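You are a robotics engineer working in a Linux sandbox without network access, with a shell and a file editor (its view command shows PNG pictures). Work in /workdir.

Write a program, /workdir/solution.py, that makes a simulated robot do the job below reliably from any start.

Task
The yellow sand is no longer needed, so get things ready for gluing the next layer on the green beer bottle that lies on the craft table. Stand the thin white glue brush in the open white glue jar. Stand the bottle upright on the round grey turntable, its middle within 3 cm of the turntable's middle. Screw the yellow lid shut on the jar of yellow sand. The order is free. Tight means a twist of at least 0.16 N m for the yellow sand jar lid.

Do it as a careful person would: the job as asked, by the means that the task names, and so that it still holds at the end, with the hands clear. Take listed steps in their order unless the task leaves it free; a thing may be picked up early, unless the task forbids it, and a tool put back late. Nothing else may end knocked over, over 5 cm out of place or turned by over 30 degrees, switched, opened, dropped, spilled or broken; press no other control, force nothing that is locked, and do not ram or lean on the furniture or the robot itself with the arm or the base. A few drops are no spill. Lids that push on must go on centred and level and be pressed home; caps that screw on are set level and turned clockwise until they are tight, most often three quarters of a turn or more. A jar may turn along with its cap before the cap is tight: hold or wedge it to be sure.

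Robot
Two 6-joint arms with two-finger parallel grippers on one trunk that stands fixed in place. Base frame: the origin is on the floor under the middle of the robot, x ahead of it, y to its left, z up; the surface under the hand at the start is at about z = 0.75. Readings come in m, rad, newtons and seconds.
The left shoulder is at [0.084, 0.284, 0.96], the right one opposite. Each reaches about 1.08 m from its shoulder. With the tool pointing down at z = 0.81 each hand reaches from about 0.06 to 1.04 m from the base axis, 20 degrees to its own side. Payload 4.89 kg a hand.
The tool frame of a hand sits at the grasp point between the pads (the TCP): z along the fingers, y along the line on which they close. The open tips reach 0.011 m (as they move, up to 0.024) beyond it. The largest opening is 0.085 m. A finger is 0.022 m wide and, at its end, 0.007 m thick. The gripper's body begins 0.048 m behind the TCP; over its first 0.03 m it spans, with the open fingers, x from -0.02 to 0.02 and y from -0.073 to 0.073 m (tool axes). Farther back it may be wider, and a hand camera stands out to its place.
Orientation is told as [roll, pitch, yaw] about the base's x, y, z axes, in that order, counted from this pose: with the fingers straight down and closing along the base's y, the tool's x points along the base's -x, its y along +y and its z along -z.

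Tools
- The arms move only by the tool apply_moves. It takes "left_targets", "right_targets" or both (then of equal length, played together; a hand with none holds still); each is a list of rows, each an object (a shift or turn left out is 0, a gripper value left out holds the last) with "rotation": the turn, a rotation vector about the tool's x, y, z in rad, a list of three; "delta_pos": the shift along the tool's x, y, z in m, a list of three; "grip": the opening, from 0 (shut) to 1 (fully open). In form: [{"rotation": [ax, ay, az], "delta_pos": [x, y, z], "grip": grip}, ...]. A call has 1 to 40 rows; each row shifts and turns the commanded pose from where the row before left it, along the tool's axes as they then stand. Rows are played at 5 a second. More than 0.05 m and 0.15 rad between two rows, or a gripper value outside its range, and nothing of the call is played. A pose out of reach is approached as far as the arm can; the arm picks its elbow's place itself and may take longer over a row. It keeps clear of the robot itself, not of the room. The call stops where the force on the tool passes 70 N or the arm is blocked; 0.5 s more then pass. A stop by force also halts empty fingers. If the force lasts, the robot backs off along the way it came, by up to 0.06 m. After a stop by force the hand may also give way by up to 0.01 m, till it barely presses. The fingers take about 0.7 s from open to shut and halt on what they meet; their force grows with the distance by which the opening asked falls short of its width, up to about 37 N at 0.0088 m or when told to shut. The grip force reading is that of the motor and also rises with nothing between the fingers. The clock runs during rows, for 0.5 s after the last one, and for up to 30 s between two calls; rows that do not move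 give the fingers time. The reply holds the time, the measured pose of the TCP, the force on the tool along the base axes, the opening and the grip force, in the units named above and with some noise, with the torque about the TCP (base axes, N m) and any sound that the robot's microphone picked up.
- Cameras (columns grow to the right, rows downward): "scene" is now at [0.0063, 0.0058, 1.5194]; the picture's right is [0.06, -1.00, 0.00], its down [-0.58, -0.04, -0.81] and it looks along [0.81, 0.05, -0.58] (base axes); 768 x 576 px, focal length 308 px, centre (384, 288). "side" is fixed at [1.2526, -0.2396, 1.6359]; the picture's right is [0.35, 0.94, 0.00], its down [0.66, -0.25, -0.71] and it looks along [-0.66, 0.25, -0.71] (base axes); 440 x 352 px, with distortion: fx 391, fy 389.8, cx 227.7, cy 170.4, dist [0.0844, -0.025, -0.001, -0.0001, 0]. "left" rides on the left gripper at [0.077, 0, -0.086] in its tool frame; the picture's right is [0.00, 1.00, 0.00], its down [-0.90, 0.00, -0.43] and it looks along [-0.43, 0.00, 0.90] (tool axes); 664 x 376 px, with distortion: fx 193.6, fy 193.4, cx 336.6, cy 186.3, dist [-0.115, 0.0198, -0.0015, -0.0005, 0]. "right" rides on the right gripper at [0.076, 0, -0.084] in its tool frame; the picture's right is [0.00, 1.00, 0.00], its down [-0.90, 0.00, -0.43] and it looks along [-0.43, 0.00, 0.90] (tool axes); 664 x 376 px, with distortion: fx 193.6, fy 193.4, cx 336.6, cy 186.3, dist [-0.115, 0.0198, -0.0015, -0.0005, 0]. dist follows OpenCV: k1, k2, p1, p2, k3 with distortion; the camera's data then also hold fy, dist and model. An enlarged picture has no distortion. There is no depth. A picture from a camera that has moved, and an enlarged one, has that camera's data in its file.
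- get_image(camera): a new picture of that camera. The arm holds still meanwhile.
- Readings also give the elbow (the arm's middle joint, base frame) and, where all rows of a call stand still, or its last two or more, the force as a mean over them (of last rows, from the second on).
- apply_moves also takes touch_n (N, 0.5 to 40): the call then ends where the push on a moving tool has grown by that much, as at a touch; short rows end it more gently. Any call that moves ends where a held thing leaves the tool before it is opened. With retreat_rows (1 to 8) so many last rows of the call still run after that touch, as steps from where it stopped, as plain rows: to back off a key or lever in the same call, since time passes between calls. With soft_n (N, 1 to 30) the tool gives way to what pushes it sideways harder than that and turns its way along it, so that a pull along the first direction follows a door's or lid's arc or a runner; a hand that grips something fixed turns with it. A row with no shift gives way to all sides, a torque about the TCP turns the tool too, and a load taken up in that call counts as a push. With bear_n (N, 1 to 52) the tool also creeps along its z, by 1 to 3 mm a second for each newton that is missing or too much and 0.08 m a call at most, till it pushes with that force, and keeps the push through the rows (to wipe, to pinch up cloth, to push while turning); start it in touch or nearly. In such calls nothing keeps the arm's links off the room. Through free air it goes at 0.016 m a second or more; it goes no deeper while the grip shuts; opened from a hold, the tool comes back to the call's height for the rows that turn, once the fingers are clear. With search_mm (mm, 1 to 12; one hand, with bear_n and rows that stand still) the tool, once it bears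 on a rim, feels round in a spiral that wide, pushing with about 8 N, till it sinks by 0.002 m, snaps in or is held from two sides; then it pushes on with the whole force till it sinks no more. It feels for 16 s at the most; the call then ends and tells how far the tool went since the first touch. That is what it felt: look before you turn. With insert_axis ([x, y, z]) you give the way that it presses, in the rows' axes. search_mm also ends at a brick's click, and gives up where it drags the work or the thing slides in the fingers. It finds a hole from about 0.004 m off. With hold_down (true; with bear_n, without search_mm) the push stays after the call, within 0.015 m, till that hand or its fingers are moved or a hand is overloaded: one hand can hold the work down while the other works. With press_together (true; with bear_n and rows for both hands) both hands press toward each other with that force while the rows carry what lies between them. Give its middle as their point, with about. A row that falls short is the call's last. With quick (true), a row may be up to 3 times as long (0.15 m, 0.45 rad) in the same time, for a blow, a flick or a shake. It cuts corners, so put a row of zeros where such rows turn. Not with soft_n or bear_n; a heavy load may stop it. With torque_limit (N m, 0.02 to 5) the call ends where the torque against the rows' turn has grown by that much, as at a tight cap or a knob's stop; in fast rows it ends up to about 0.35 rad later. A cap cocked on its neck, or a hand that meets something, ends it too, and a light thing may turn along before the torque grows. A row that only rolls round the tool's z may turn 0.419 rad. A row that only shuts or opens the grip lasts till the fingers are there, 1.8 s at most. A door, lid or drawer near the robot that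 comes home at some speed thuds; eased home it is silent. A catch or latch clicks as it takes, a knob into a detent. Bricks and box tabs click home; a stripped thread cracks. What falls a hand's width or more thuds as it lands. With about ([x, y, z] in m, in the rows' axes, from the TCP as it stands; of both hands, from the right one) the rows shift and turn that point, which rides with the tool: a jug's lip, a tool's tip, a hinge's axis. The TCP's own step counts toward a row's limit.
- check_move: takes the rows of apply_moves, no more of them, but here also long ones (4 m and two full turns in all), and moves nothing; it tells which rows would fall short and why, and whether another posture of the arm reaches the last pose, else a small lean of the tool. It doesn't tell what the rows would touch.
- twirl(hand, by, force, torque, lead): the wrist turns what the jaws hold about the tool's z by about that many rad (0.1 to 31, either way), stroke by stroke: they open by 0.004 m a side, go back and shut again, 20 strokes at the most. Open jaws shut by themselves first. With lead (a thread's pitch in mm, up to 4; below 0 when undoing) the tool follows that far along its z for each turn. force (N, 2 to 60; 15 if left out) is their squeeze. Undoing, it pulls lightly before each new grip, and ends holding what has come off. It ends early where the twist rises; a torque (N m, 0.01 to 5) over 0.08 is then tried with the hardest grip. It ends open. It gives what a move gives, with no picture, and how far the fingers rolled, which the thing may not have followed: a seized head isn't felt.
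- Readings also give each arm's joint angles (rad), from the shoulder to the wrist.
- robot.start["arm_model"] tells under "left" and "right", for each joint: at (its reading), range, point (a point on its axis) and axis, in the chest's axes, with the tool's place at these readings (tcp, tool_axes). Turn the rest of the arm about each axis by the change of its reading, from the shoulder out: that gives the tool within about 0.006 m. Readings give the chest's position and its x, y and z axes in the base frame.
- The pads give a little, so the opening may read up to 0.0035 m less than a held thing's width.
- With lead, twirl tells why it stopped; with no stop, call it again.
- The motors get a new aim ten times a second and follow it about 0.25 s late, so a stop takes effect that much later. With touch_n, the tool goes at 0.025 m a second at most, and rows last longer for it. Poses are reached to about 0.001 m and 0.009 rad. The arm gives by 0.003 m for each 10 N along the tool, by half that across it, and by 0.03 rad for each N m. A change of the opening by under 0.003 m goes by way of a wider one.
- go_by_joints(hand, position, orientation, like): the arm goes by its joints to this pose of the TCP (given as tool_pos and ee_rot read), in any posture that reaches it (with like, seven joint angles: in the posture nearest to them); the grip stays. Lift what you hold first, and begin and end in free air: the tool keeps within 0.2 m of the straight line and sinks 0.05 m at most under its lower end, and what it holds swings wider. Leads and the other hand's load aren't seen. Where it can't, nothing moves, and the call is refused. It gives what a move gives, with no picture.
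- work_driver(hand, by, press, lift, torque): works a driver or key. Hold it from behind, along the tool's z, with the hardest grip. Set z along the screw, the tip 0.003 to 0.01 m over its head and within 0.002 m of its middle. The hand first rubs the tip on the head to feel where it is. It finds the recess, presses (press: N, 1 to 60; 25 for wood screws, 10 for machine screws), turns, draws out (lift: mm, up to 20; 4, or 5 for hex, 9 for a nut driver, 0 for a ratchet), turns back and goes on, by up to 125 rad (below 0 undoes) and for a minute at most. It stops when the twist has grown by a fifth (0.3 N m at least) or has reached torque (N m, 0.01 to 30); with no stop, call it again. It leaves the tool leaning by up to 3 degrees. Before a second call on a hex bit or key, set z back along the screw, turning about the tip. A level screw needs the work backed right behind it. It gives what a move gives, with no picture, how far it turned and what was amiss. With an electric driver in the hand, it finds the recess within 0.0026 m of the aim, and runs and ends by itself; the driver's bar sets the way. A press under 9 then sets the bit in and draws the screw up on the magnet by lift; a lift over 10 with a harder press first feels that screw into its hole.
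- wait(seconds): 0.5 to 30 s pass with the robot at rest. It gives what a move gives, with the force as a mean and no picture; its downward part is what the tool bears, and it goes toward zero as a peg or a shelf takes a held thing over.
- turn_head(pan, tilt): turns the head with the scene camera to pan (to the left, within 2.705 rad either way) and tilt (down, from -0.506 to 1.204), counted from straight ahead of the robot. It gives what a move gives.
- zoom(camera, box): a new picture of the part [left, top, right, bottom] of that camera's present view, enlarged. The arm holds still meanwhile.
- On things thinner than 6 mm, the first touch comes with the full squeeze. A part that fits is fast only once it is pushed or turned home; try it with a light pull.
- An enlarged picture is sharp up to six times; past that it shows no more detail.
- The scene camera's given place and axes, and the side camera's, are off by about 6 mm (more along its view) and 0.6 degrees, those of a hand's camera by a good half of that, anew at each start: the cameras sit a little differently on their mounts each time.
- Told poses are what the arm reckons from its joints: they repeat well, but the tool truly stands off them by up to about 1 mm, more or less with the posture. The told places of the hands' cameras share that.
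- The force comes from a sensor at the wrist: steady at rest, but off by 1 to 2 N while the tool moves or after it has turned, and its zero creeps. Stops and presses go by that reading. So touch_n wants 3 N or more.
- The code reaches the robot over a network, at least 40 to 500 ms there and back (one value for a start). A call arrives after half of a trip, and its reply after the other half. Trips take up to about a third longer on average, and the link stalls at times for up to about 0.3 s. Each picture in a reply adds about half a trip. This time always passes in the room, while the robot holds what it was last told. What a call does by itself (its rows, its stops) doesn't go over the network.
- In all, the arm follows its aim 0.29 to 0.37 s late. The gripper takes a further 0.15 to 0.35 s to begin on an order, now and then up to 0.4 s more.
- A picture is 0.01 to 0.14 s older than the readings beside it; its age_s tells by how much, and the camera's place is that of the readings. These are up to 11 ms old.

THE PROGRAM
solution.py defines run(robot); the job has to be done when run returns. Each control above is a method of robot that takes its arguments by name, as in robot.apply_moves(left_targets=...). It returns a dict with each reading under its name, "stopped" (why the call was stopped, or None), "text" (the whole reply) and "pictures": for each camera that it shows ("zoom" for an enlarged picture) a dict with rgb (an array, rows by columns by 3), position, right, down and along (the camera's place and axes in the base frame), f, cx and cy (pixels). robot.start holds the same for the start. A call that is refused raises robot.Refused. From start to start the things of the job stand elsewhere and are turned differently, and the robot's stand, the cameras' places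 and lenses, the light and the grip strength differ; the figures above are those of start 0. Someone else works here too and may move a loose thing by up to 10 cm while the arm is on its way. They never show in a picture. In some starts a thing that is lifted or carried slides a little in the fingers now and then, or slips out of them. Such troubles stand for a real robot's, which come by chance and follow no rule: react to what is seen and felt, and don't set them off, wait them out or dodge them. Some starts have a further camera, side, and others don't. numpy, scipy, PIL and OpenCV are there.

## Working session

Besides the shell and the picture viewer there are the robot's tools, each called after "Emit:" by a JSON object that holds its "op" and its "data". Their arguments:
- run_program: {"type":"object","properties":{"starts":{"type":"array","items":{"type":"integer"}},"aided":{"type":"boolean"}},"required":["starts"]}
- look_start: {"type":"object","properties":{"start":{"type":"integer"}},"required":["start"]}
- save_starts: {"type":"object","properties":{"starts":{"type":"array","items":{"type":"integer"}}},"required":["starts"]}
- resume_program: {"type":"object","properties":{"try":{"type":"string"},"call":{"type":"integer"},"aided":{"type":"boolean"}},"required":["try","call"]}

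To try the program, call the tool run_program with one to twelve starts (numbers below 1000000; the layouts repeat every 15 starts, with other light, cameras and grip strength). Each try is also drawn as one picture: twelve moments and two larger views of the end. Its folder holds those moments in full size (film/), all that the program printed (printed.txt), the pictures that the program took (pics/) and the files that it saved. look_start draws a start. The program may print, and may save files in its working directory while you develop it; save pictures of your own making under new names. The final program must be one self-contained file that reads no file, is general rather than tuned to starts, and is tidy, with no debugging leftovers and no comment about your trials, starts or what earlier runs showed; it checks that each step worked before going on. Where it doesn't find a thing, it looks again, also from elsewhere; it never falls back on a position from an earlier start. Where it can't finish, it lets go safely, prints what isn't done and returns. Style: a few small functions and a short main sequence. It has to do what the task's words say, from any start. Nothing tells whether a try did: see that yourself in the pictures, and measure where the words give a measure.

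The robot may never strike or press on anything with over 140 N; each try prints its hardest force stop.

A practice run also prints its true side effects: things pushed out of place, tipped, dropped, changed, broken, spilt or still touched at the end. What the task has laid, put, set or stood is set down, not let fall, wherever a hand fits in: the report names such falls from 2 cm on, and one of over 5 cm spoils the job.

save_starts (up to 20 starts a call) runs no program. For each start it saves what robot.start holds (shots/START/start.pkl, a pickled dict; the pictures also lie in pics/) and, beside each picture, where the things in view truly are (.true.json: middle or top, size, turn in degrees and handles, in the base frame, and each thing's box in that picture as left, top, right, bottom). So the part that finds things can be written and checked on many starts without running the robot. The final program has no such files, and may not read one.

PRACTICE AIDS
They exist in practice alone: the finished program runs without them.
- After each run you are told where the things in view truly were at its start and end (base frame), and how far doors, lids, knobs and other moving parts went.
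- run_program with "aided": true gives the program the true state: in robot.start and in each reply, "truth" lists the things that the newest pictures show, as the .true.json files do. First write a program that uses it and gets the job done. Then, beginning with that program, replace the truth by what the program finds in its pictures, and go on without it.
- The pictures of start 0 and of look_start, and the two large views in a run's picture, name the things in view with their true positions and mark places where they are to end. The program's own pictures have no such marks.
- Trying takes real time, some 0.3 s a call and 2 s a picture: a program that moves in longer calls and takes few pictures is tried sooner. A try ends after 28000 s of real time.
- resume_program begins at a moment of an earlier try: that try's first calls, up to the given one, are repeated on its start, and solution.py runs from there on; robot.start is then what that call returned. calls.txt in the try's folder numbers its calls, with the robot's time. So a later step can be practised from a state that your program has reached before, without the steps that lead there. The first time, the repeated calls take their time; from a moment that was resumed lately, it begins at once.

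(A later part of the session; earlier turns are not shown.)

Emit:
{"op": "run_program", "data": {"starts": [100,101,102,103,104,105,106,107], "aided": false}}

```text
start 100: the program ran to its end; ended at 1187 s after 675 calls; force stops 0; side effects: bottle was dropped, not set down; beer bottle was let fall 16 cm into its place; picture: runs/035_start100/film.png
truly, at the start (base frame, m): glue brush middle [0.643, 0.381, 0.754], turned -110.0 degrees; glue jar middle [0.528, 0.353, 0.797], turned 90.0 degrees; beer bottle middle [0.564, 0.19, 0.787], turned -148.0 degrees; banding wheel top [0.585, -0.355, 0.812], turned 90.0 degrees; yellow sand jar middle [0.815, 0.1, 0.789], turned -138.0 degrees; white paint tube cap middle [0.525, 0.458, 0.846], turned 108.0 degrees; paint bottle cap middle [0.489, 0.456, 0.862], turned 110.0 degrees; small spray bottle trigger middle [0.54, -0.23, 0.93], turned to -0.0 degrees (shut 0.0, open 20.0); paint bottle cap middle [0.5, 0.437, 0.85], turned 60.0 degrees; pink paint tube cap middle [0.515, 0.422, 0.845], turned 37.0 degrees; purple paint tube cap middle [0.465, 0.436, 0.845], turned -67.0 degrees; white paint tube middle [0.52, 0.457, 0.801], turned 108.0 degrees; pink paint tube middle [0.512, 0.426, 0.8], turned 37.0 degrees; paint bottle middle [0.489, 0.456, 0.81], turned 110.0 degrees; blue sand jar lid middle [0.5, -0.045, 0.826], turned 78.0 degrees; paint bottle middle [0.5, 0.437, 0.804], turned 60.0 degrees
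truly, at the end (base frame, m): glue brush middle [0.523, 0.363, 0.845], turned 131.0 degrees; glue jar middle [0.525, 0.366, 0.797], turned 81.0 degrees; beer bottle middle [0.533, 0.264, 0.802], turned 69.0 degrees; banding wheel top [0.585, -0.355, 0.812], turned 90.0 degrees; yellow sand jar middle [0.812, 0.099, 0.789], turned -139.0 degrees; tubes drawer middle [0.541, -0.681, 0.867], slid to 0.0 (shut 0.0, open 0.095); spares drawer middle [0.541, -0.579, 0.867], slid to 0.0 (shut 0.0, open 0.095); mini drawer chest middle [0.535, -0.63, 0.835], turned 90.0 degrees; paint bottle cap middle [0.489, 0.456, 0.862], turned 110.0 degrees; white paint tube cap middle [0.525, 0.458, 0.846], turned 108.0 degrees; paint bottle cap middle [0.5, 0.437, 0.85], turned 60.0 degrees; corks drawer middle [0.541, -0.681, 0.785], slid to 0.0 (shut 0.0, open 0.095); sticks drawer middle [0.541, -0.579, 0.785], slid to 0.0 (shut 0.0, open 0.095); purple paint tube cap middle [0.465, 0.436, 0.845], turned -67.0 degrees; pink paint tube cap middle [0.515, 0.422, 0.845], turned 37.0 degrees; glue stick middle [0.495, -0.485, 0.798], turned 90.0 degrees
truly, parts that move: small spray bottle trigger turns from 0 (shut) to 20 (open) degrees: -0 at the start, -0 to -0 on the way, -0 at the end; tubes drawer slides from 0 (shut) to 95 (open) mm: 0 at the start, 0 to 0 on the way, 0 at the end; spares drawer slides from 0 (shut) to 95 (open) mm: 0 at the start, 0 to 0 on the way, 0 at the end; corks drawer slides from 0 (shut) to 95 (open) mm: 0 at the start, 0 to 0 on the way, 0 at the end; sticks drawer slides from 0 (shut) to 95 (open) mm: 0 at the start, 0 to 0 on the way, 0 at the end; dial turns from 0 (shut) to 355 (open) degrees: 0 at the start, 0 to 0 on the way, 0 at the end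; banding wheel plate turns from 0 (shut) to 360 (open) degrees: -0 at the start, -0 to -0 on the way, -0 at the end
Trouble: the sand jar is not in the right hand
Trouble: the sand jar is no longer where it was
Trouble: the sand jar is no longer where it was
Trouble: the sand jar is no longer where it was
Trouble: the right hand was stopped (stopped in row 13 (right hand): the held thing left the tool; the commanded pose is now the measured one)
Trouble: the fingers met something on their way to the bottle
Trouble: the fingers met something on their way to the bottle
Trouble: the fingers met something on their way to the bottle
Not done: screw the yellow lid shut on the sand jar
Not done: stand the bottle on the middle of the turntable

start 101: the program ran to its end; ended at 602 s after 301 calls; force stops 0; side effects: none; picture: runs/035_start101/film.png
truly, at the start (base frame, m): glue brush middle [0.743, 0.381, 0.754], turned -110.0 degrees; glue jar middle [0.628, 0.353, 0.797], turned 90.0 degrees; beer bottle middle [0.664, 0.19, 0.787], turned -148.0 degrees; banding wheel top [0.685, -0.355, 0.812], turned 90.0 degrees; yellow sand jar middle [0.878, 0.088, 0.789], turned 167.0 degrees; paint bottle cap middle [0.589, 0.456, 0.862], turned 110.0 degrees; paint bottle cap middle [0.6, 0.437, 0.85], turned 60.0 degrees; purple paint tube cap middle [0.565, 0.436, 0.845], turned -67.0 degrees; pink paint tube cap middle [0.615, 0.422, 0.845], turned 37.0 degrees; small spray bottle trigger middle [0.64, -0.23, 0.93], turned to -0.0 degrees (shut 0.0, open 20.0); white paint tube cap middle [0.625, 0.458, 0.846], turned 108.0 degrees; purple paint tube middle [0.571, 0.439, 0.801], turned -67.0 degrees; pink paint tube middle [0.612, 0.426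, 0.8], turned 37.0 degrees; paint bottle middle [0.589, 0.456, 0.81], turned 110.0 degrees; paint bottle middle [0.6, 0.437, 0.804], turned 60.0 degrees; white paint tube middle [0.62, 0.457, 0.801], turned 108.0 degrees
truly, at the end (base frame, m): glue brush middle [0.624, 0.348, 0.846], turned -49.0 degrees; glue jar middle [0.628, 0.353, 0.797], turned 90.0 degrees; beer bottle middle [0.681, -0.355, 0.951], turned 142.0 degrees; banding wheel top [0.685, -0.355, 0.812], turned 91.0 degrees; yellow sand jar middle [0.878, 0.09, 0.789], turned 167.0 degrees; tubes drawer middle [0.641, -0.681, 0.867], slid to 0.0 (shut 0.0, open 0.095); spares drawer middle [0.641, -0.579, 0.867], slid to 0.0 (shut 0.0, open 0.095); mini drawer chest middle [0.635, -0.63, 0.835], turned 90.0 degrees; paint bottle cap middle [0.589, 0.456, 0.862], turned 110.0 degrees; white paint tube cap middle [0.625, 0.458, 0.846], turned 108.0 degrees; paint bottle cap middle [0.6, 0.437, 0.85], turned 60.0 degrees; purple paint tube cap middle [0.565, 0.436, 0.845], turned -67.0 degrees; corks drawer middle [0.641, -0.681, 0.785], slid to 0.0 (shut 0.0, open 0.095); pink paint tube cap middle [0.615, 0.422, 0.845], turned 37.0 degrees; sticks drawer middle [0.641, -0.579, 0.785], slid to 0.0 (shut 0.0, open 0.095); glue stick middle [0.595, -0.485, 0.798], turned 90.0 degrees
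truly, parts that move: small spray bottle trigger turns from 0 (shut) to 20 (open) degrees: -0 at the start, -0 to -0 on the way, -0 at the end; tubes drawer slides from 0 (shut) to 95 (open) mm: 0 at the start, 0 to 0 on the way, 0 at the end; spares drawer slides from 0 (shut) to 95 (open) mm: 0 at the start, 0 to 0 on the way, 0 at the end; corks drawer slides from 0 (shut) to 95 (open) mm: 0 at the start, 0 to 0 on the way, 0 at the end; sticks drawer slides from 0 (shut) to 95 (open) mm: 0 at the start, 0 to 0 on the way, 0 at the end; banding wheel plate turns from 0 (shut) to 360 (open) degrees: -0 at the start, -0 to 0.6 on the way, 0.6 at the end; dial turns from 0 (shut) to 355 (open) degrees: 0 at the start, 0 to 0 on the way, 0 at the end
The job is done.

start 102: the program ran to its end; ended at 679 s after 316 calls; force stops 0; side effects: none; picture: runs/035_start102/film.png
truly, at the start (base frame, m): glue brush middle [0.674, 0.378, 0.754], turned 180.0 degrees; glue jar middle [0.528, 0.303, 0.797], turned 90.0 degrees; beer bottle middle [0.564, 0.14, 0.787], turned -148.0 degrees; banding wheel top [0.585, -0.405, 0.812], turned 90.0 degrees; yellow sand jar middle [0.735, -0.018, 0.789], turned 70.0 degrees; small spray bottle trigger middle [0.54, -0.28, 0.93], turned to -0.0 degrees (shut 0.0, open 20.0); pink paint tube cap middle [0.515, 0.372, 0.845], turned 37.0 degrees; paint bottle cap middle [0.5, 0.387, 0.85], turned 60.0 degrees; paint bottle cap middle [0.489, 0.406, 0.862], turned 110.0 degrees; purple paint tube cap middle [0.465, 0.386, 0.845], turned -67.0 degrees; white paint tube cap middle [0.525, 0.408, 0.846], turned 108.0 degrees; pink paint tube middle [0.512, 0.376, 0.8], turned 37.0 degrees; glue jar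 lid middle [0.528, 0.219, 0.757], turned 89.0 degrees; purple paint tube middle [0.471, 0.389, 0.801], turned -67.0 degrees; red sand jar lid middle [0.508, -0.19, 0.826], turned 87.0 degrees; paint bottle middle [0.5, 0.387, 0.804], turned 60.0 degrees
truly, at the end (base frame, m): glue brush middle [0.53, 0.302, 0.846], turned -94.0 degrees; glue jar middle [0.528, 0.303, 0.797], turned 90.0 degrees; beer bottle middle [0.583, -0.405, 0.951], turned 148.0 degrees; banding wheel top [0.585, -0.405, 0.812], turned 90.0 degrees; yellow sand jar middle [0.735, -0.018, 0.789], turned 70.0 degrees; spares drawer middle [0.541, -0.629, 0.867], slid to 0.0 (shut 0.0, open 0.095); tubes drawer middle [0.541, -0.731, 0.867], slid to 0.0 (shut 0.0, open 0.095); mini drawer chest middle [0.535, -0.68, 0.835], turned 90.0 degrees; sticks drawer middle [0.541, -0.629, 0.785], slid to 0.0 (shut 0.0, open 0.095); glue stick middle [0.495, -0.535, 0.798], turned 90.0 degrees; paint bottle cap middle [0.489, 0.406, 0.862], turned 110.0 degrees; white paint tube cap middle [0.525, 0.408, 0.846], turned 108.0 degrees; paint bottle cap middle [0.5, 0.387, 0.85], turned 60.0 degrees
truly, parts that move: small spray bottle trigger turns from 0 (shut) to 20 (open) degrees: -0 at the start, -0 to -0 on the way, -0 at the end; spares drawer slides from 0 (shut) to 95 (open) mm: 0 at the start, 0 to 0 on the way, 0 at the end; tubes drawer slides from 0 (shut) to 95 (open) mm: 0 at the start, 0 to 0 on the way, 0 at the end; sticks drawer slides from 0 (shut) to 95 (open) mm: 0 at the start, 0 to 0 on the way, 0 at the end; corks drawer slides from 0 (shut) to 95 (open) mm: 0 at the start, 0 to 0 on the way, 0 at the end; dial turns from 0 (shut) to 355 (open) degrees: 0 at the start, 0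 to 0 on the way, 0 at the end; banding wheel plate turns from 0 (shut) to 360 (open) degrees: -0 at the start, -0 to 0.1 on the way, 0.1 at the end; kitchen scale tare button slides from 0 (shut) to 2 (open) mm: -0 at the start, -0 to -0 on the way, -0 at the end
The job is done.

start 103: the program ran to its end; ended at 589 s after 308 calls; force stops 0; side effects: none; picture: runs/035_start103/film.png
truly, at the start (base frame, m): glue brush middle [0.693, 0.381, 0.754], turned -110.0 degrees; glue jar middle [0.578, 0.353, 0.797], turned 90.0 degrees; beer bottle middle [0.614, 0.19, 0.787], turned -148.0 degrees; banding wheel top [0.635, -0.355, 0.812], turned 90.0 degrees; yellow sand jar middle [0.855, 0.026, 0.789], turned 146.0 degrees; small spray bottle trigger middle [0.59, -0.23, 0.93], turned to -0.0 degrees (shut 0.0, open 20.0); paint bottle cap middle [0.539, 0.456, 0.862], turned 110.0 degrees; purple paint tube cap middle [0.515, 0.436, 0.845], turned -67.0 degrees; paint bottle cap middle [0.55, 0.437, 0.85], turned 60.0 degrees; pink paint tube cap middle [0.565, 0.422, 0.845], turned 37.0 degrees; white paint tube cap middle [0.575, 0.458, 0.846], turned 108.0 degrees; purple paint tube middle [0.521, 0.439, 0.801], turned -67.0 degrees; pink paint tube middle [0.562, 0.426, 0.8], turned 37.0 degrees; paint bottle middle [0.539, 0.456, 0.81], turned 110.0 degrees; paint bottle middle [0.55, 0.437, 0.804], turned 60.0 degrees; white paint tube middle [0.57, 0.457, 0.801], turned 108.0 degrees
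truly, at the end (base frame, m): glue brush middle [0.577, 0.348, 0.846], turned -92.0 degrees; glue jar middle [0.578, 0.353, 0.797], turned 90.0 degrees; beer bottle middle [0.629, -0.355, 0.951], turned 142.0 degrees; banding wheel top [0.635, -0.355, 0.812], turned 89.0 degrees; yellow sand jar middle [0.852, 0.026, 0.789], turned 148.0 degrees; spares drawer middle [0.591, -0.579, 0.867], slid to 0.0 (shut 0.0, open 0.095); mini drawer chest middle [0.585, -0.63, 0.835], turned 90.0 degrees; paint bottle cap middle [0.539, 0.456, 0.862], turned 110.0 degrees; white paint tube cap middle [0.575, 0.458, 0.846], turned 108.0 degrees; paint bottle cap middle [0.55, 0.437, 0.85], turned 60.0 degrees; purple paint tube cap middle [0.515, 0.436, 0.845], turned -67.0 degrees; sticks drawer middle [0.591, -0.579, 0.785], slid to 0.0 (shut 0.0, open 0.095); pink paint tube cap middle [0.565, 0.422, 0.845], turned 37.0 degrees; glue stick middle [0.545, -0.485, 0.798], turned 90.0 degrees; paint bottle middle [0.539, 0.456, 0.81], turned 110.0 degrees; white paint tube middle [0.57, 0.457, 0.801], turned 108.0 degrees
truly, parts that move: small spray bottle trigger turns from 0 (shut) to 20 (open) degrees: -0 at the start, -0 to -0 on the way, -0 at the end; spares drawer slides from 0 (shut) to 95 (open) mm: 0 at the start, 0 to 0 on the way, 0 at the end; sticks drawer slides from 0 (shut) to 95 (open) mm: 0 at the start, 0 to 0 on the way, 0 at the end; tubes drawer slides from 0 (shut) to 95 (open) mm: 0 at the start, 0 to 0 on the way, 0 at the end; corks drawer slides from 0 (shut) to 95 (open) mm: 0 at the start, 0 to 0 on the way, 0 at the end; dial turns from 0 (shut) to 355 (open) degrees: 0 at the start, 0 to 0 on the way, 0 at the end; banding wheel plate turns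 from 0 (shut) to 360 (open) degrees: -0 at the start, -1 to -0 on the way, -1 at the end
The job is done.

start 104: the program ran to its end; ended at 637 s after 368 calls; force stops 0; side effects: none; picture: runs/035_start104/film.png
truly, at the start (base frame, m): glue brush middle [0.693, 0.431, 0.754], turned -110.0 degrees; glue jar middle [0.578, 0.403, 0.797], turned 90.0 degrees; beer bottle middle [0.614, 0.24, 0.787], turned -148.0 degrees; banding wheel top [0.635, -0.305, 0.812], turned 90.0 degrees; yellow sand jar middle [0.864, 0.075, 0.789], turned 145.0 degrees; paint bottle cap middle [0.539, 0.506, 0.862], turned 110.0 degrees; white paint tube cap middle [0.575, 0.508, 0.846], turned 108.0 degrees; paint bottle cap middle [0.55, 0.487, 0.85], turned 60.0 degrees; pink paint tube cap middle [0.565, 0.472, 0.845], turned 37.0 degrees; purple paint tube cap middle [0.515, 0.486, 0.845], turned -67.0 degrees; small spray bottle trigger middle [0.59, -0.18, 0.93], turned to -0.0 degrees (shut 0.0, open 20.0); white paint tube middle [0.57, 0.507, 0.801], turned 108.0 degrees; pink paint tube middle [0.562, 0.476, 0.8], turned 37.0 degrees; paint bottle middle [0.539, 0.506, 0.81], turned 110.0 degrees; paint bottle middle [0.55, 0.487, 0.804], turned 60.0 degrees; purple paint tube middle [0.521, 0.489, 0.801], turned -67.0 degrees
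truly, at the end (base frame, m): glue brush middle [0.578, 0.403, 0.846], turned -69.0 degrees; glue jar middle [0.578, 0.403, 0.797], turned 90.0 degrees; beer bottle middle [0.637, -0.304, 0.951], turned -127.0 degrees; banding wheel top [0.635, -0.305, 0.812], turned 90.0 degrees; yellow sand jar middle [0.864, 0.076, 0.789], turned 144.0 degrees; tubes drawer middle [0.591, -0.631, 0.867], slid to 0.0 (shut 0.0, open 0.095); spares drawer middle [0.591, -0.529, 0.867], slid to 0.0 (shut 0.0, open 0.095); paint bottle cap middle [0.539, 0.506, 0.862], turned 110.0 degrees; mini drawer chest middle [0.585, -0.58, 0.835], turned 90.0 degrees; white paint tube cap middle [0.575, 0.508, 0.846], turned 108.0 degrees; paint bottle cap middle [0.55, 0.487, 0.85], turned 60.0 degrees; purple paint tube cap middle [0.515, 0.486, 0.845], turned -67.0 degrees; pink paint tube cap middle [0.565, 0.472, 0.845], turned 37.0 degrees; corks drawer middle [0.591, -0.631, 0.785], slid to 0.0 (shut 0.0, open 0.095); paint bottle middle [0.539, 0.506, 0.81], turned 110.0 degrees; white paint tube middle [0.57, 0.507, 0.801], turned 108.0 degrees
truly, parts that move: small spray bottle trigger turns from 0 (shut) to 20 (open) degrees: -0 at the start, -0 to -0 on the way, -0 at the end; tubes drawer slides from 0 (shut) to 95 (open) mm: 0 at the start, 0 to 0 on the way, 0 at the end; spares drawer slides from 0 (shut) to 95 (open) mm: 0 at the start, 0 to 0 on the way, 0 at the end; corks drawer slides from 0 (shut) to 95 (open) mm: 0 at the start, 0 to 0 on the way, 0 at the end; sticks drawer slides from 0 (shut) to 95 (open) mm: 0 at the start, 0 to 0 on the way, 0 at the end; dial turns from 0 (shut) to 355 (open) degrees: 0 at the start, 0 to 0 on the way, 0 at the end; banding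 wheel plate turns from 0 (shut) to 360 (open) degrees: -0 at the start, -0 to 0.2 on the way, 0.2 at the end
Trouble: the right hand was stopped (stopped in row 10 (right hand): the held thing left the tool; the commanded pose is now the measured one)
The job is done.

start 105: the program ran to its end; ended at 547 s after 305 calls; force stops 0; side effects: none; picture: runs/035_start105/film.png
truly, at the start (base frame, m): glue brush middle [0.693, 0.431, 0.754], turned -110.0 degrees; glue jar middle [0.578, 0.403, 0.797], turned 90.0 degrees; beer bottle middle [0.614, 0.24, 0.787], turned -148.0 degrees; banding wheel top [0.635, -0.305, 0.812], turned 90.0 degrees; yellow sand jar middle [0.873, 0.105, 0.789], turned -78.0 degrees; small spray bottle trigger middle [0.59, -0.18, 0.93], turned to -0.0 degrees (shut 0.0, open 20.0); paint bottle cap middle [0.539, 0.506, 0.862], turned 110.0 degrees; paint bottle cap middle [0.55, 0.487, 0.85], turned 60.0 degrees; pink paint tube cap middle [0.565, 0.472, 0.845], turned 37.0 degrees; purple paint tube cap middle [0.515, 0.486, 0.845], turned -67.0 degrees; small spray bottle middle [0.56, -0.185, 0.862], turned -170.0 degrees; red sand jar lid middle [0.558, -0.09, 0.826], turned 87.0 degrees; white paint tube cap middle [0.575, 0.508, 0.846], turned 108.0 degrees; pink paint tube middle [0.562, 0.476, 0.8], turned 37.0 degrees; purple paint tube middle [0.521, 0.489, 0.801], turned -67.0 degrees; blue sand jar lid middle [0.55, 0.005, 0.826], turned 78.0 degrees
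truly, at the end (base frame, m): glue brush middle [0.579, 0.402, 0.845], turned 177.0 degrees; glue jar middle [0.578, 0.403, 0.797], turned 90.0 degrees; beer bottle middle [0.641, -0.305, 0.951], turned 142.0 degrees; banding wheel top [0.635, -0.305, 0.812], turned 90.0 degrees; yellow sand jar middle [0.871, 0.108, 0.789], turned -86.0 degrees; spares drawer middle [0.591, -0.529, 0.867], slid to 0.0 (shut 0.0, open 0.095); paint bottle cap middle [0.539, 0.506, 0.862], turned 110.0 degrees; mini drawer chest middle [0.585, -0.58, 0.835], turned 90.0 degrees; white paint tube cap middle [0.575, 0.508, 0.846], turned 108.0 degrees; paint bottle cap middle [0.55, 0.487, 0.85], turned 60.0 degrees; purple paint tube cap middle [0.515, 0.486, 0.845], turned -67.0 degrees; pink paint tube cap middle [0.565, 0.472, 0.845], turned 37.0 degrees; corks drawer middle [0.591, -0.631, 0.785], slid to 0.0 (shut 0.0, open 0.095); paint bottle middle [0.539, 0.506, 0.81], turned 110.0 degrees; purple paint tube middle [0.521, 0.489, 0.801], turned -67.0 degrees; pink paint tube middle [0.562, 0.476, 0.8], turned 37.0 degrees
truly, parts that move: small spray bottle trigger turns from 0 (shut) to 20 (open) degrees: -0 at the start, -0 to -0 on the way, -0 at the end; spares drawer slides from 0 (shut) to 95 (open) mm: 0 at the start, 0 to 0 on the way, 0 at the end; corks drawer slides from 0 (shut) to 95 (open) mm: 0 at the start, 0 to 0 on the way, 0 at the end; sticks drawer slides from 0 (shut) to 95 (open) mm: 0 at the start, 0 to 0 on the way, 0 at the end; tubes drawer slides from 0 (shut) to 95 (open) mm: 0 at the start, 0 to 0 on the way, 0 at the end; dial turns from 0 (shut) to 355 (open) degrees: 0 at the start, 0 to 0 on the way, 0 at the end; banding wheel plate turns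 from 0 (shut) to 360 (open) degrees: -0 at the start, -0.3 to -0 on the way, -0.3 at the end
The job is done.

start 106: the program ran to its end; ended at 585 s after 311 calls; force stops 0; side effects: none; picture: runs/035_start106/film.png
truly, at the start (base frame, m): glue brush middle [0.643, 0.381, 0.754], turned -110.0 degrees; glue jar middle [0.528, 0.353, 0.797], turned 90.0 degrees; beer bottle middle [0.564, 0.19, 0.787], turned -148.0 degrees; banding wheel top [0.585, -0.355, 0.812], turned 90.0 degrees; yellow sand jar middle [0.913, -0.067, 0.789], turned 44.0 degrees; small spray bottle trigger middle [0.54, -0.23, 0.93], turned to -0.0 degrees (shut 0.0, open 20.0); small spray bottle middle [0.51, -0.235, 0.862], turned -170.0 degrees; pink paint tube cap middle [0.515, 0.422, 0.845], turned 37.0 degrees; paint bottle cap middle [0.5, 0.437, 0.85], turned 60.0 degrees; red sand jar lid middle [0.508, -0.14, 0.826], turned 87.0 degrees; paint bottle cap middle [0.489, 0.456, 0.862], turned 110.0 degrees; purple paint tube cap middle [0.465, 0.436, 0.845], turned -67.0 degrees; white paint tube cap middle [0.525, 0.458, 0.846], turned 108.0 degrees; banding wheel plate middle [0.585, -0.355, 0.805], turned to -0.0 degrees (shut 0.0, open 360.0); pink paint tube middle [0.512, 0.426, 0.8], turned 37.0 degrees; glue jar lid middle [0.528, 0.269, 0.757], turned 89.0 degrees
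truly, at the end (base frame, m): glue brush middle [0.528, 0.349, 0.845], turned 146.0 degrees; glue jar middle [0.528, 0.353, 0.797], turned 90.0 degrees; beer bottle middle [0.597, -0.351, 0.951], turned 142.0 degrees; banding wheel top [0.585, -0.355, 0.812], turned 90.0 degrees; yellow sand jar middle [0.913, -0.067, 0.789], turned 43.0 degrees; tubes drawer middle [0.541, -0.681, 0.867], slid to 0.0 (shut 0.0, open 0.095); spares drawer middle [0.541, -0.579, 0.867], slid to 0.0 (shut 0.0, open 0.095); mini drawer chest middle [0.535, -0.63, 0.835], turned 90.0 degrees; paint bottle cap middle [0.489, 0.456, 0.862], turned 110.0 degrees; white paint tube cap middle [0.525, 0.458, 0.846], turned 108.0 degrees; paint bottle cap middle [0.5, 0.437, 0.85], turned 60.0 degrees; corks drawer middle [0.541, -0.681, 0.785], slid to 0.0 (shut 0.0, open 0.095); sticks drawer middle [0.541, -0.579, 0.785], slid to 0.0 (shut 0.0, open 0.095); purple paint tube cap middle [0.465, 0.436, 0.845], turned -67.0 degrees; pink paint tube cap middle [0.515, 0.422, 0.845], turned 37.0 degrees; glue stick middle [0.495, -0.485, 0.798], turned 90.0 degrees
truly, parts that move: small spray bottle trigger turns from 0 (shut) to 20 (open) degrees: -0 at the start, -0 to -0 on the way, -0 at the end; banding wheel plate turns from 0 (shut) to 360 (open) degrees: -0 at the start, -0.4 to -0 on the way, -0.3 at the end; tubes drawer slides from 0 (shut) to 95 (open) mm: 0 at the start, 0 to 0 on the way, 0 at the end; spares drawer slides from 0 (shut) to 95 (open) mm: 0 at the start, 0 to 0 on the way, 0 at the end; corks drawer slides from 0 (shut) to 95 (open) mm: 0 at the start, 0 to 0 on the way, 0 at the end; sticks drawer slides from 0 (shut) to 95 (open) mm: 0 at the start, 0 to 0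 on the way, 0 at the end; dial turns from 0 (shut) to 355 (open) degrees: 0 at the start, 0 to 0 on the way, 0 at the end
The job is done.

start 107: the program ran to its end; ended at 585 s after 317 calls; force stops 0; side effects: none; picture: runs/035_start107/film.png
truly, at the start (base frame, m): glue brush middle [0.693, 0.381, 0.754], turned -110.0 degrees; glue jar middle [0.578, 0.353, 0.797], turned 90.0 degrees; beer bottle middle [0.614, 0.19, 0.787], turned -148.0 degrees; banding wheel top [0.635, -0.355, 0.812], turned 90.0 degrees; yellow sand jar middle [0.823, 0.068, 0.789], turned 111.0 degrees; paint bottle cap middle [0.539, 0.456, 0.862], turned 110.0 degrees; paint bottle cap middle [0.55, 0.437, 0.85], turned 60.0 degrees; pink paint tube cap middle [0.565, 0.422, 0.845], turned 37.0 degrees; white paint tube cap middle [0.575, 0.458, 0.846], turned 108.0 degrees; small spray bottle trigger middle [0.59, -0.23, 0.93], turned to -0.0 degrees (shut 0.0, open 20.0); purple paint tube cap middle [0.515, 0.436, 0.845], turned -67.0 degrees; pink paint tube middle [0.562, 0.426, 0.8], turned 37.0 degrees; white paint tube middle [0.57, 0.457, 0.801], turned 108.0 degrees; purple paint tube middle [0.521, 0.439, 0.801], turned -67.0 degrees; paint bottle middle [0.55, 0.437, 0.804], turned 60.0 degrees; paint bottle middle [0.539, 0.456, 0.81], turned 110.0 degrees
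truly, at the end (base frame, m): glue brush middle [0.588, 0.364, 0.837], turned -123.0 degrees; glue jar middle [0.578, 0.353, 0.797], turned 90.0 degrees; beer bottle middle [0.634, -0.352, 0.951], turned 143.0 degrees; banding wheel top [0.635, -0.355, 0.812], turned 90.0 degrees; yellow sand jar middle [0.825, 0.07, 0.789], turned 110.0 degrees; spares drawer middle [0.591, -0.579, 0.867], slid to 0.0 (shut 0.0, open 0.095); mini drawer chest middle [0.585, -0.63, 0.835], turned 90.0 degrees; paint bottle cap middle [0.539, 0.456, 0.862], turned 110.0 degrees; white paint tube cap middle [0.575, 0.458, 0.846], turned 108.0 degrees; paint bottle cap middle [0.55, 0.437, 0.85], turned 60.0 degrees; purple paint tube cap middle [0.515, 0.436, 0.845], turned -67.0 degrees; sticks drawer middle [0.591, -0.579, 0.785], slid to 0.0 (shut 0.0, open 0.095); pink paint tube cap middle [0.565, 0.422, 0.845], turned 37.0 degrees; glue stick middle [0.545, -0.485, 0.798], turned 90.0 degrees; white paint tube middle [0.57, 0.457, 0.801], turned 108.0 degrees; paint bottle middle [0.539, 0.456, 0.81], turned 110.0 degrees
truly, parts that move: small spray bottle trigger turns from 0 (shut) to 20 (open) degrees: -0 at the start, -0 to -0 on the way, -0 at the end; spares drawer slides from 0 (shut) to 95 (open) mm: 0 at the start, 0 to 0 on the way, 0 at the end; sticks drawer slides from 0 (shut) to 95 (open) mm: 0 at the start, 0 to 0 on the way, 0 at the end; tubes drawer slides from 0 (shut) to 95 (open) mm: 0 at the start, 0 to 0 on the way, 0 at the end; corks drawer slides from 0 (shut) to 95 (open) mm: 0 at the start, 0 to 0 on the way, 0 at the end; dial turns from 0 (shut) to 355 (open) degrees: 0 at the start, 0 to 0 on the way, 0 at the end; banding wheel plate turns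 from 0 (shut) to 360 (open) degrees: -0 at the start, -0 to 0.2 on the way, 0.1 at the end
The job is done.
```

View /workdir/runs/035_start100/film.png

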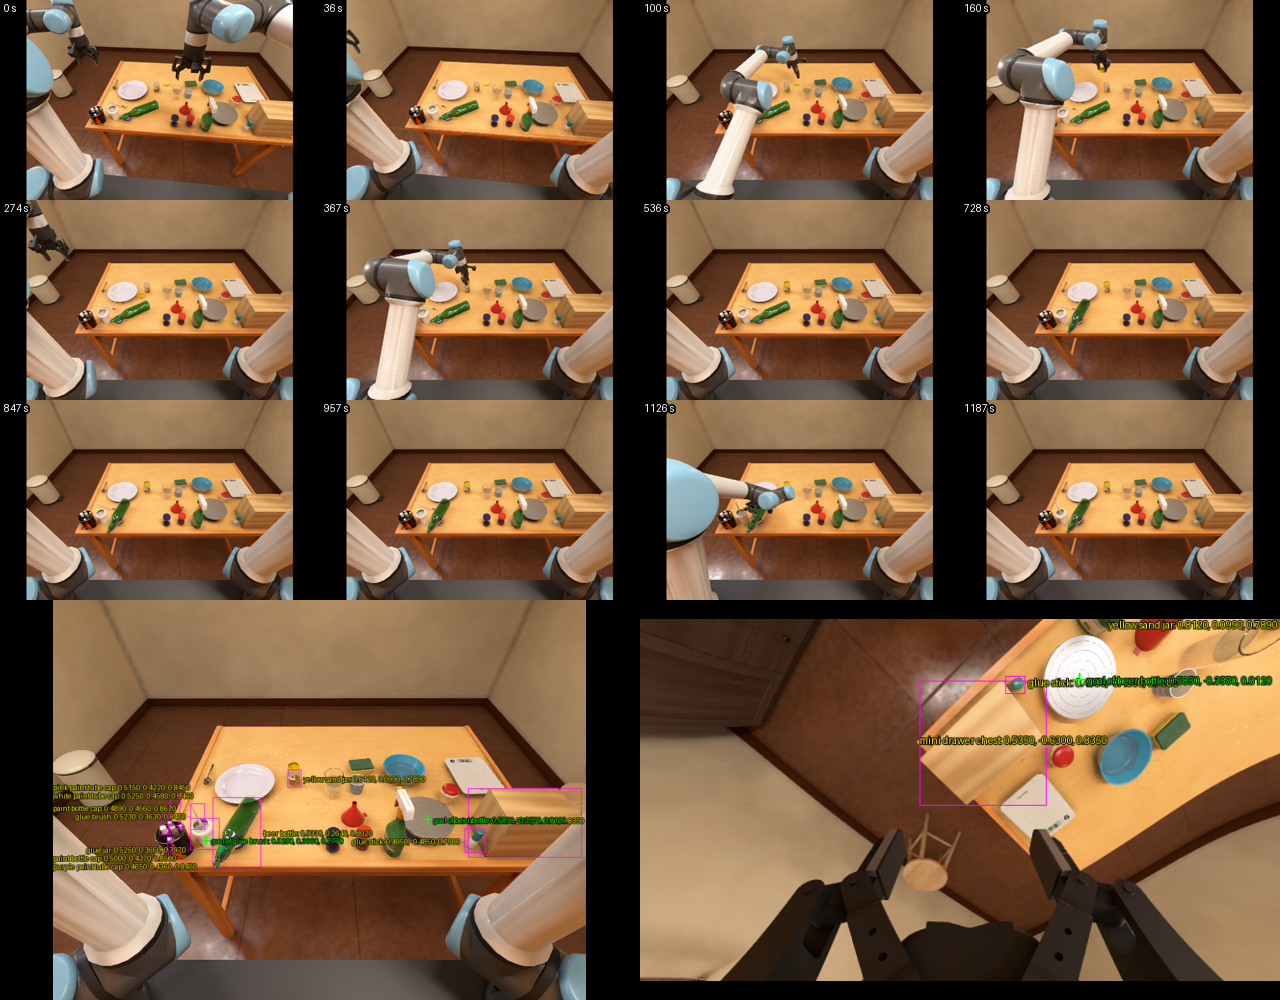

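```bash
cd /workdir; ls runs/035_start100 runs/035_start100/film; ls runs/035_start100/pics | wc -l; sed -n 1,5p runs/035_start100/calls.txt | cut -c1-250; grep -n -v -e "get_image" runs/035_start100/calls.txt | sed -n 25,140p | cut -c1-150
```

```text
runs/035_start100:
calls.txt
film
film.png
pics
printed.txt
solution.py

runs/035_start100/film:
00_0s.png
01_36s.png
02_100s.png
03_160s.png
04_274s.png
05_367s.png
06_536s.png
07_728s.png
08_847s.png
09_957s.png
10_1126s.png
11_1187s.png
544
1 6.0 s apply_moves
2 7.1 s apply_moves
3 8.6 s apply_moves
4 8.8 s get_image
5 10.4 s apply_moves
45:45 56.0 s apply_moves
47:47 58.9 s apply_moves
49:49 61.0 s apply_moves
51:51 63.1 s apply_moves
53:53 67.7 s apply_moves
54:54 69.0 s turn_head
56:56 93.2 s apply_moves
57:57 99.9 s apply_moves
58:58 100.2 s zoom
59:59 102.2 s apply_moves
60:60 105.5 s apply_moves
61:61 106.9 s apply_moves
62:62 108.8 s apply_moves
63:63 114.1 s apply_moves
64:64 114.4 s zoom
65:65 123.8 s apply_moves
66:66 128.7 s apply_moves
67:67 130.2 s apply_moves
68:68 134.4 s apply_moves
69:69 134.7 s zoom
70:70 136.4 s apply_moves
71:71 145.4 s apply_moves
72:72 150.7 s apply_moves
73:73 150.9 s zoom
74:74 160.4 s apply_moves
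75:75 165.6 s apply_moves
76:76 167.1 s apply_moves
77:77 171.8 s apply_moves
78:78 172.1 s zoom
79:79 174.0 s apply_moves
80:80 176.0 s apply_moves
81:81 178.2 s apply_moves
82:82 185.3 s apply_moves
83:83 185.6 s zoom
84:84 187.5 s apply_moves
85:85 190.9 s apply_moves
86:86 193.5 s apply_moves
87:87 195.3 s apply_moves
88:88 205.3 s apply_moves
89:89 214.2 s apply_moves
90:90 216.3 s apply_moves
91:91 218.8 s apply_moves
92:92 225.6 s apply_moves
93:93 228.5 s apply_moves
94:94 230.2 s apply_moves
95:95 231.8 s apply_moves
96:96 233.7 s apply_moves
97:97 240.7 s apply_moves
98:98 241.7 s apply_moves
99:99 250.8 s apply_moves
100:100 259.7 s apply_moves
101:101 262.0 s apply_moves
102:102 264.5 s apply_moves
103:103 266.0 s apply_moves
104:104 268.1 s apply_moves
105:105 269.5 s apply_moves
106:106 274.0 s apply_moves
108:108 276.0 s apply_moves
110:110 277.8 s apply_moves
112:112 279.7 s apply_moves
114:114 281.6 s apply_moves
116:116 283.2 s apply_moves
118:118 284.9 s apply_moves
120:120 286.7 s apply_moves
122:122 288.6 s apply_moves
124:124 290.4 s apply_moves
126:126 292.5 s apply_moves
128:128 294.3 s apply_moves
130:130 297.5 s apply_moves
131:131 299.0 s apply_moves
132:132 301.2 s apply_moves
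134:134 303.1 s apply_moves
136:136 304.9 s apply_moves
138:138 306.8 s apply_moves
140:140 308.6 s apply_moves
142:142 310.3 s apply_moves
144:144 312.0 s apply_moves
146:146 313.9 s apply_moves
148:148 316.6 s apply_moves
150:150 318.6 s apply_moves
152:152 321.4 s apply_moves
154:154 323.0 s apply_moves
156:156 326.5 s apply_moves
157:157 327.7 s turn_head
159:159 342.6 s apply_moves
160:160 348.5 s apply_moves
161:161 348.7 s zoom
162:162 350.6 s apply_moves
163:163 353.9 s apply_moves
164:164 355.6 s apply_moves
165:165 357.4 s apply_moves
166:166 361.7 s apply_moves
167:167 362.0 s zoom
168:168 365.9 s apply_moves
169:169 367.3 s apply_moves
170:170 372.0 s apply_moves
171:171 372.2 s zoom
172:172 374.0 s apply_moves
173:173 376.0 s apply_moves
174:174 378.2 s apply_moves
175:175 379.8 s apply_moves
176:176 380.0 s zoom
177:177 381.7 s apply_moves
178:178 383.7 s apply_moves
179:179 384.8 s apply_moves
180:180 389.1 s apply_moves
182:182 391.1 s apply_moves
184:184 393.9 s apply_moves
186:186 395.7 s apply_moves
188:188 397.6 s apply_moves
190:190 399.4 s apply_moves
192:192 401.0 s apply_moves
194:194 402.9 s apply_moves
196:196 405.6 s apply_moves
198:198 407.4 s apply_moves
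200:200 409.3 s apply_moves
```

```bash
cd /workdir && ls runs/035_start100/pics | grep -i zoom | grep png; grep -n zoom runs/035_start100/calls.txt | tr '\n' ';'; cat dev/mont.py | head -30; ls runs/035_start100/pics | head -8
```

```text
071_zoom.png
079_zoom.png
086_zoom.png
091_zoom.png
098_zoom.png
104_zoom.png
192_zoom.png
198_zoom.png
203_zoom.png
208_zoom.png
270_zoom.png
332_zoom.png
58:58 100.2 s zoom;64:64 114.4 s zoom;69:69 134.7 s zoom;73:73 150.9 s zoom;78:78 172.1 s zoom;83:83 185.6 s zoom;161:161 348.7 s zoom;167:167 362.0 s zoom;171:171 372.2 s zoom;176:176 380.0 s zoom;235:235 469.4 s zoom;294:294 556.6 s zoom;import pickle,sys,numpy as np,cv2
from PIL import Image
ims=[]
for s in range(15):
    st=pickle.load(open(f'/workdir/shots/{s}/start.pkl','rb'))
    im=st['pictures']['scene']['rgb'][220:480,130:700]
    im=cv2.resize(im,None,fx=1.7,fy=1.7,interpolation=cv2.INTER_CUBIC)
    cv2.putText(im,str(s),(10,30),0,1,(255,255,0),2)
    ims.append(im)
ims.append(ims[0]*0)
for k in range(0,16,4):
    Image.fromarray(np.vstack([np.hstack(ims[k:k+2]),np.hstack(ims[k+2:k+4])])).save(f'/workdir/out/m{k//4}.png')
000_left.json
000_left.png
000_right.json
000_right.png
000_scene.json
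000_scene.png
000_side.json
000_side.png
```

```bash
cd /workdir && python - <<'EOF'
import glob,cv2,numpy as np
fs=sorted(glob.glob('runs/035_start100/pics/*_zoom.png'))
W=[]
for f in fs:
    im=cv2.imread(f); im=cv2.resize(im,(533,300)); cv2.putText(im,f[-12:-9],(5,25),0,0.8,(255,255,255),2); W.append(im)
cv2.imwrite('out/z100.png',np.vstack([np.hstack(W[i:i+3]) for i in range(0,12,3)]))
EOF
```

```text
(no output)
```

View /workdir/out/z100.png

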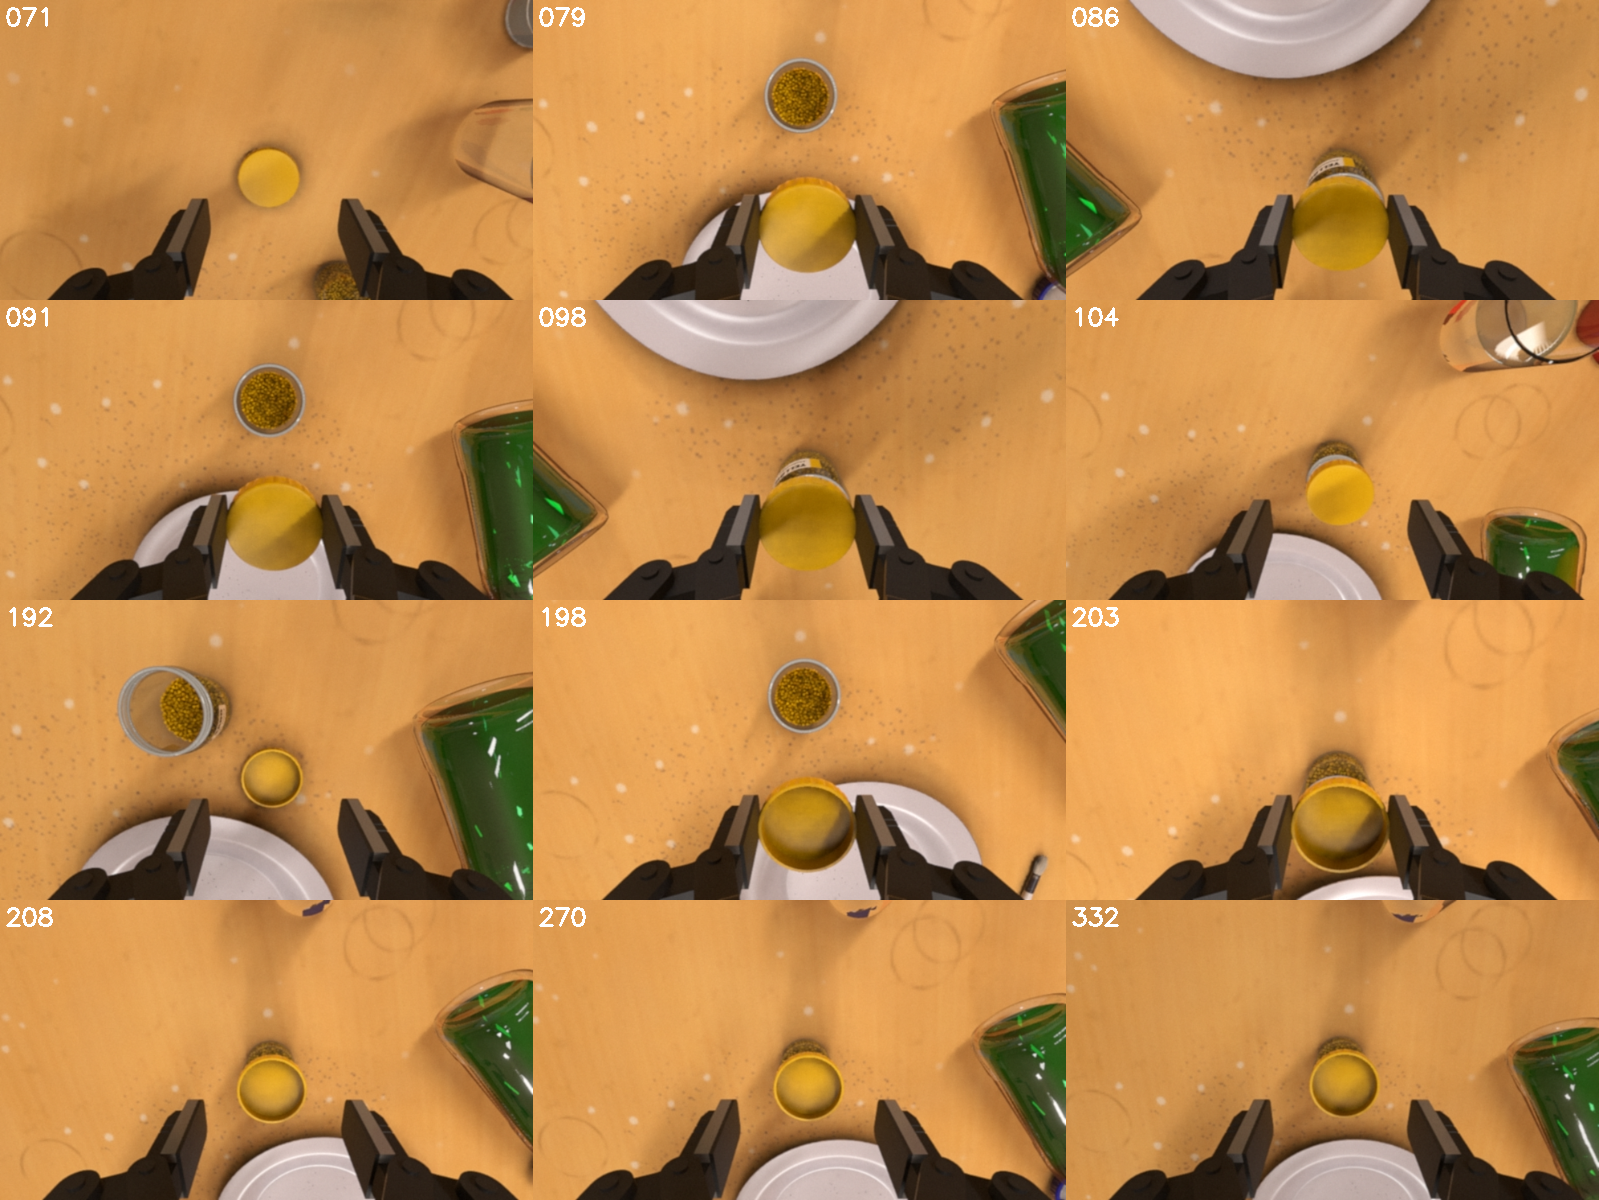

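```bash
cd /workdir && cp solution.py out/final_v1.py && cat > solution.py <<'EOF'
def show(r):
    for k in ('t','stopped','left_tool_pos','left_ee_rot','left_width','left_grasp_force','left_force','right_tool_pos','right_ee_rot','right_width','right_grasp_force','right_force'):
        print(k, r.get(k), end=' | ')
    print()
    for t in r.get('truth',[]):
        if 'yellow' in t['name'] or 'beer' in t['name']: print(t)
def run(robot):
    show(robot.start)
    for cam in ('left','right'):
        r=robot.get_image(camera=cam)
    r=robot.zoom(camera='scene',box=[280,100,480,250]); show(r)
EOF
```

```text
(no output)
```

Emit:
{"op": "resume_program", "data": {"try": "035_start100", "call": 94, "aided": true}}

```text
start 100: the program ran to its end; ended at 231 s after 3 calls; force stops 0; side effects: sand yellow/cap is still touched; picture: runs/036_start100/film.png
truly, at the start (base frame, m): glue brush middle [0.643, 0.381, 0.754], turned -110.0 degrees; glue jar middle [0.528, 0.353, 0.797], turned 90.0 degrees; beer bottle middle [0.564, 0.19, 0.787], turned -148.0 degrees; banding wheel top [0.585, -0.355, 0.812], turned 90.0 degrees; yellow sand jar middle [0.815, 0.1, 0.789], turned -138.0 degrees; white paint tube cap middle [0.525, 0.458, 0.846], turned 108.0 degrees; paint bottle cap middle [0.489, 0.456, 0.862], turned 110.0 degrees; small spray bottle trigger middle [0.54, -0.23, 0.93], turned to -0.0 degrees (shut 0.0, open 20.0); paint bottle cap middle [0.5, 0.437, 0.85], turned 60.0 degrees; pink paint tube cap middle [0.515, 0.422, 0.845], turned 37.0 degrees; purple paint tube cap middle [0.465, 0.436, 0.845], turned -67.0 degrees; white paint tube middle [0.52, 0.457, 0.801], turned 108.0 degrees; pink paint tube middle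 [0.512, 0.426, 0.8], turned 37.0 degrees; paint bottle middle [0.489, 0.456, 0.81], turned 110.0 degrees; blue sand jar lid middle [0.5, -0.045, 0.826], turned 78.0 degrees; paint bottle middle [0.5, 0.437, 0.804], turned 60.0 degrees
truly, at the end (base frame, m): glue brush middle [0.643, 0.381, 0.754], turned -110.0 degrees; glue jar middle [0.528, 0.353, 0.797], turned 90.0 degrees; beer bottle middle [0.564, 0.19, 0.787], turned -148.0 degrees; banding wheel top [0.585, -0.355, 0.812], turned 90.0 degrees; yellow sand jar middle [0.812, 0.099, 0.789], turned -139.0 degrees; yellow sand jar lid middle [0.621, 0.1, 1.144], turned -34.0 degrees; blue sand jar lid middle [0.5, -0.045, 0.826], turned 78.0 degrees; blue sand jar middle [0.5, -0.045, 0.789], turned 78.0 degrees; rinsing glass middle [0.75, -0.055, 0.8], turned 90.0 degrees; red sand jar lid middle [0.508, -0.14, 0.826], turned 87.0 degrees; small spray bottle trigger middle [0.54, -0.23, 0.93], turned to -0.0 degrees (shut 0.0, open 20.0); funnel middle [0.627, -0.126, 0.791], turned -70.0 degrees; glue jar lid middle [0.528, 0.269, 0.757], turned 89.0 degrees; red sand jar middle [0.508, -0.14, 0.789], turned 87.0 degrees; pink paint tube cap middle [0.515, 0.422, 0.845], turned 37.0 degrees; mixing cup middle [0.765, -0.145, 0.78], turned 90.0 degrees
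truly, parts that move: small spray bottle trigger turns from 0 (shut) to 20 (open) degrees: -0 at the start, -0 to -0 on the way, -0 at the end; tubes drawer slides from 0 (shut) to 95 (open) mm: 0 at the start, 0 to 0 on the way, 0 at the end; spares drawer slides from 0 (shut) to 95 (open) mm: 0 at the start, 0 to 0 on the way, 0 at the end; corks drawer slides from 0 (shut) to 95 (open) mm: 0 at the start, 0 to 0 on the way, 0 at the end; sticks drawer slides from 0 (shut) to 95 (open) mm: 0 at the start, 0 to 0 on the way, 0 at the end; dial turns from 0 (shut) to 355 (open) degrees: 0 at the start, 0 to 0 on the way, 0 at the end; banding wheel plate turns from 0 (shut) to 360 (open) degrees: -0 at the start, -0 to -0 on the way, -0 at the end
t 230.2 | stopped None | left_tool_pos [0.6239, 0.1004, 1.137] | left_ee_rot [-0.007, 0.204, -2.829] | left_width 0.046 | left_grasp_force 36.9 | left_force [-10.3, 0.7, 1.3] | right_tool_pos [0.612, 0.0967, 1.0903] | right_ee_rot [-0.01, -1.452, 0.321] | right_width 0.0352 | right_grasp_force 0.0 | right_force [0.2, -0.3, -0.3] | 
{'name': 'beer bottle', 'centre': [0.564, 0.19, 0.787], 'size': [0.077, 0.077, 0.278], 'yaw': -148.0, 'tilt': 90, 'foot_top_z': [0.742, 0.833]}
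{'name': 'yellow sand jar', 'centre': [0.812, 0.099, 0.789], 'size': [0.047, 0.047, 0.078], 'yaw': -139.0, 'tilt': 0, 'foot_top_z': [0.75, 0.828]}
{'name': 'yellow sand jar lid', 'centre': [0.621, 0.1, 1.144], 'size': [0.048, 0.047, 0.011], 'yaw': -34.0, 'tilt': 7, 'foot_top_z': [1.135, 1.154]}
t None | stopped None | left_tool_pos None | left_ee_rot None | left_width None | left_grasp_force None | left_force None | right_tool_pos None | right_ee_rot None | right_width None | right_grasp_force None | right_force None | 
{'name': 'beer bottle', 'centre': [0.564, 0.19, 0.787], 'size': [0.077, 0.077, 0.278], 'yaw': -148.0, 'tilt': 90, 'foot_top_z': [0.742, 0.833]}
{'name': 'yellow sand jar', 'centre': [0.812, 0.099, 0.789], 'size': [0.047, 0.047, 0.078], 'yaw': -139.0, 'tilt': 0, 'foot_top_z': [0.75, 0.828]}
{'name': 'yellow sand jar lid', 'centre': [0.621, 0.1, 1.144], 'size': [0.048, 0.047, 0.011], 'yaw': -34.0, 'tilt': 7, 'foot_top_z': [1.135, 1.154]}
```

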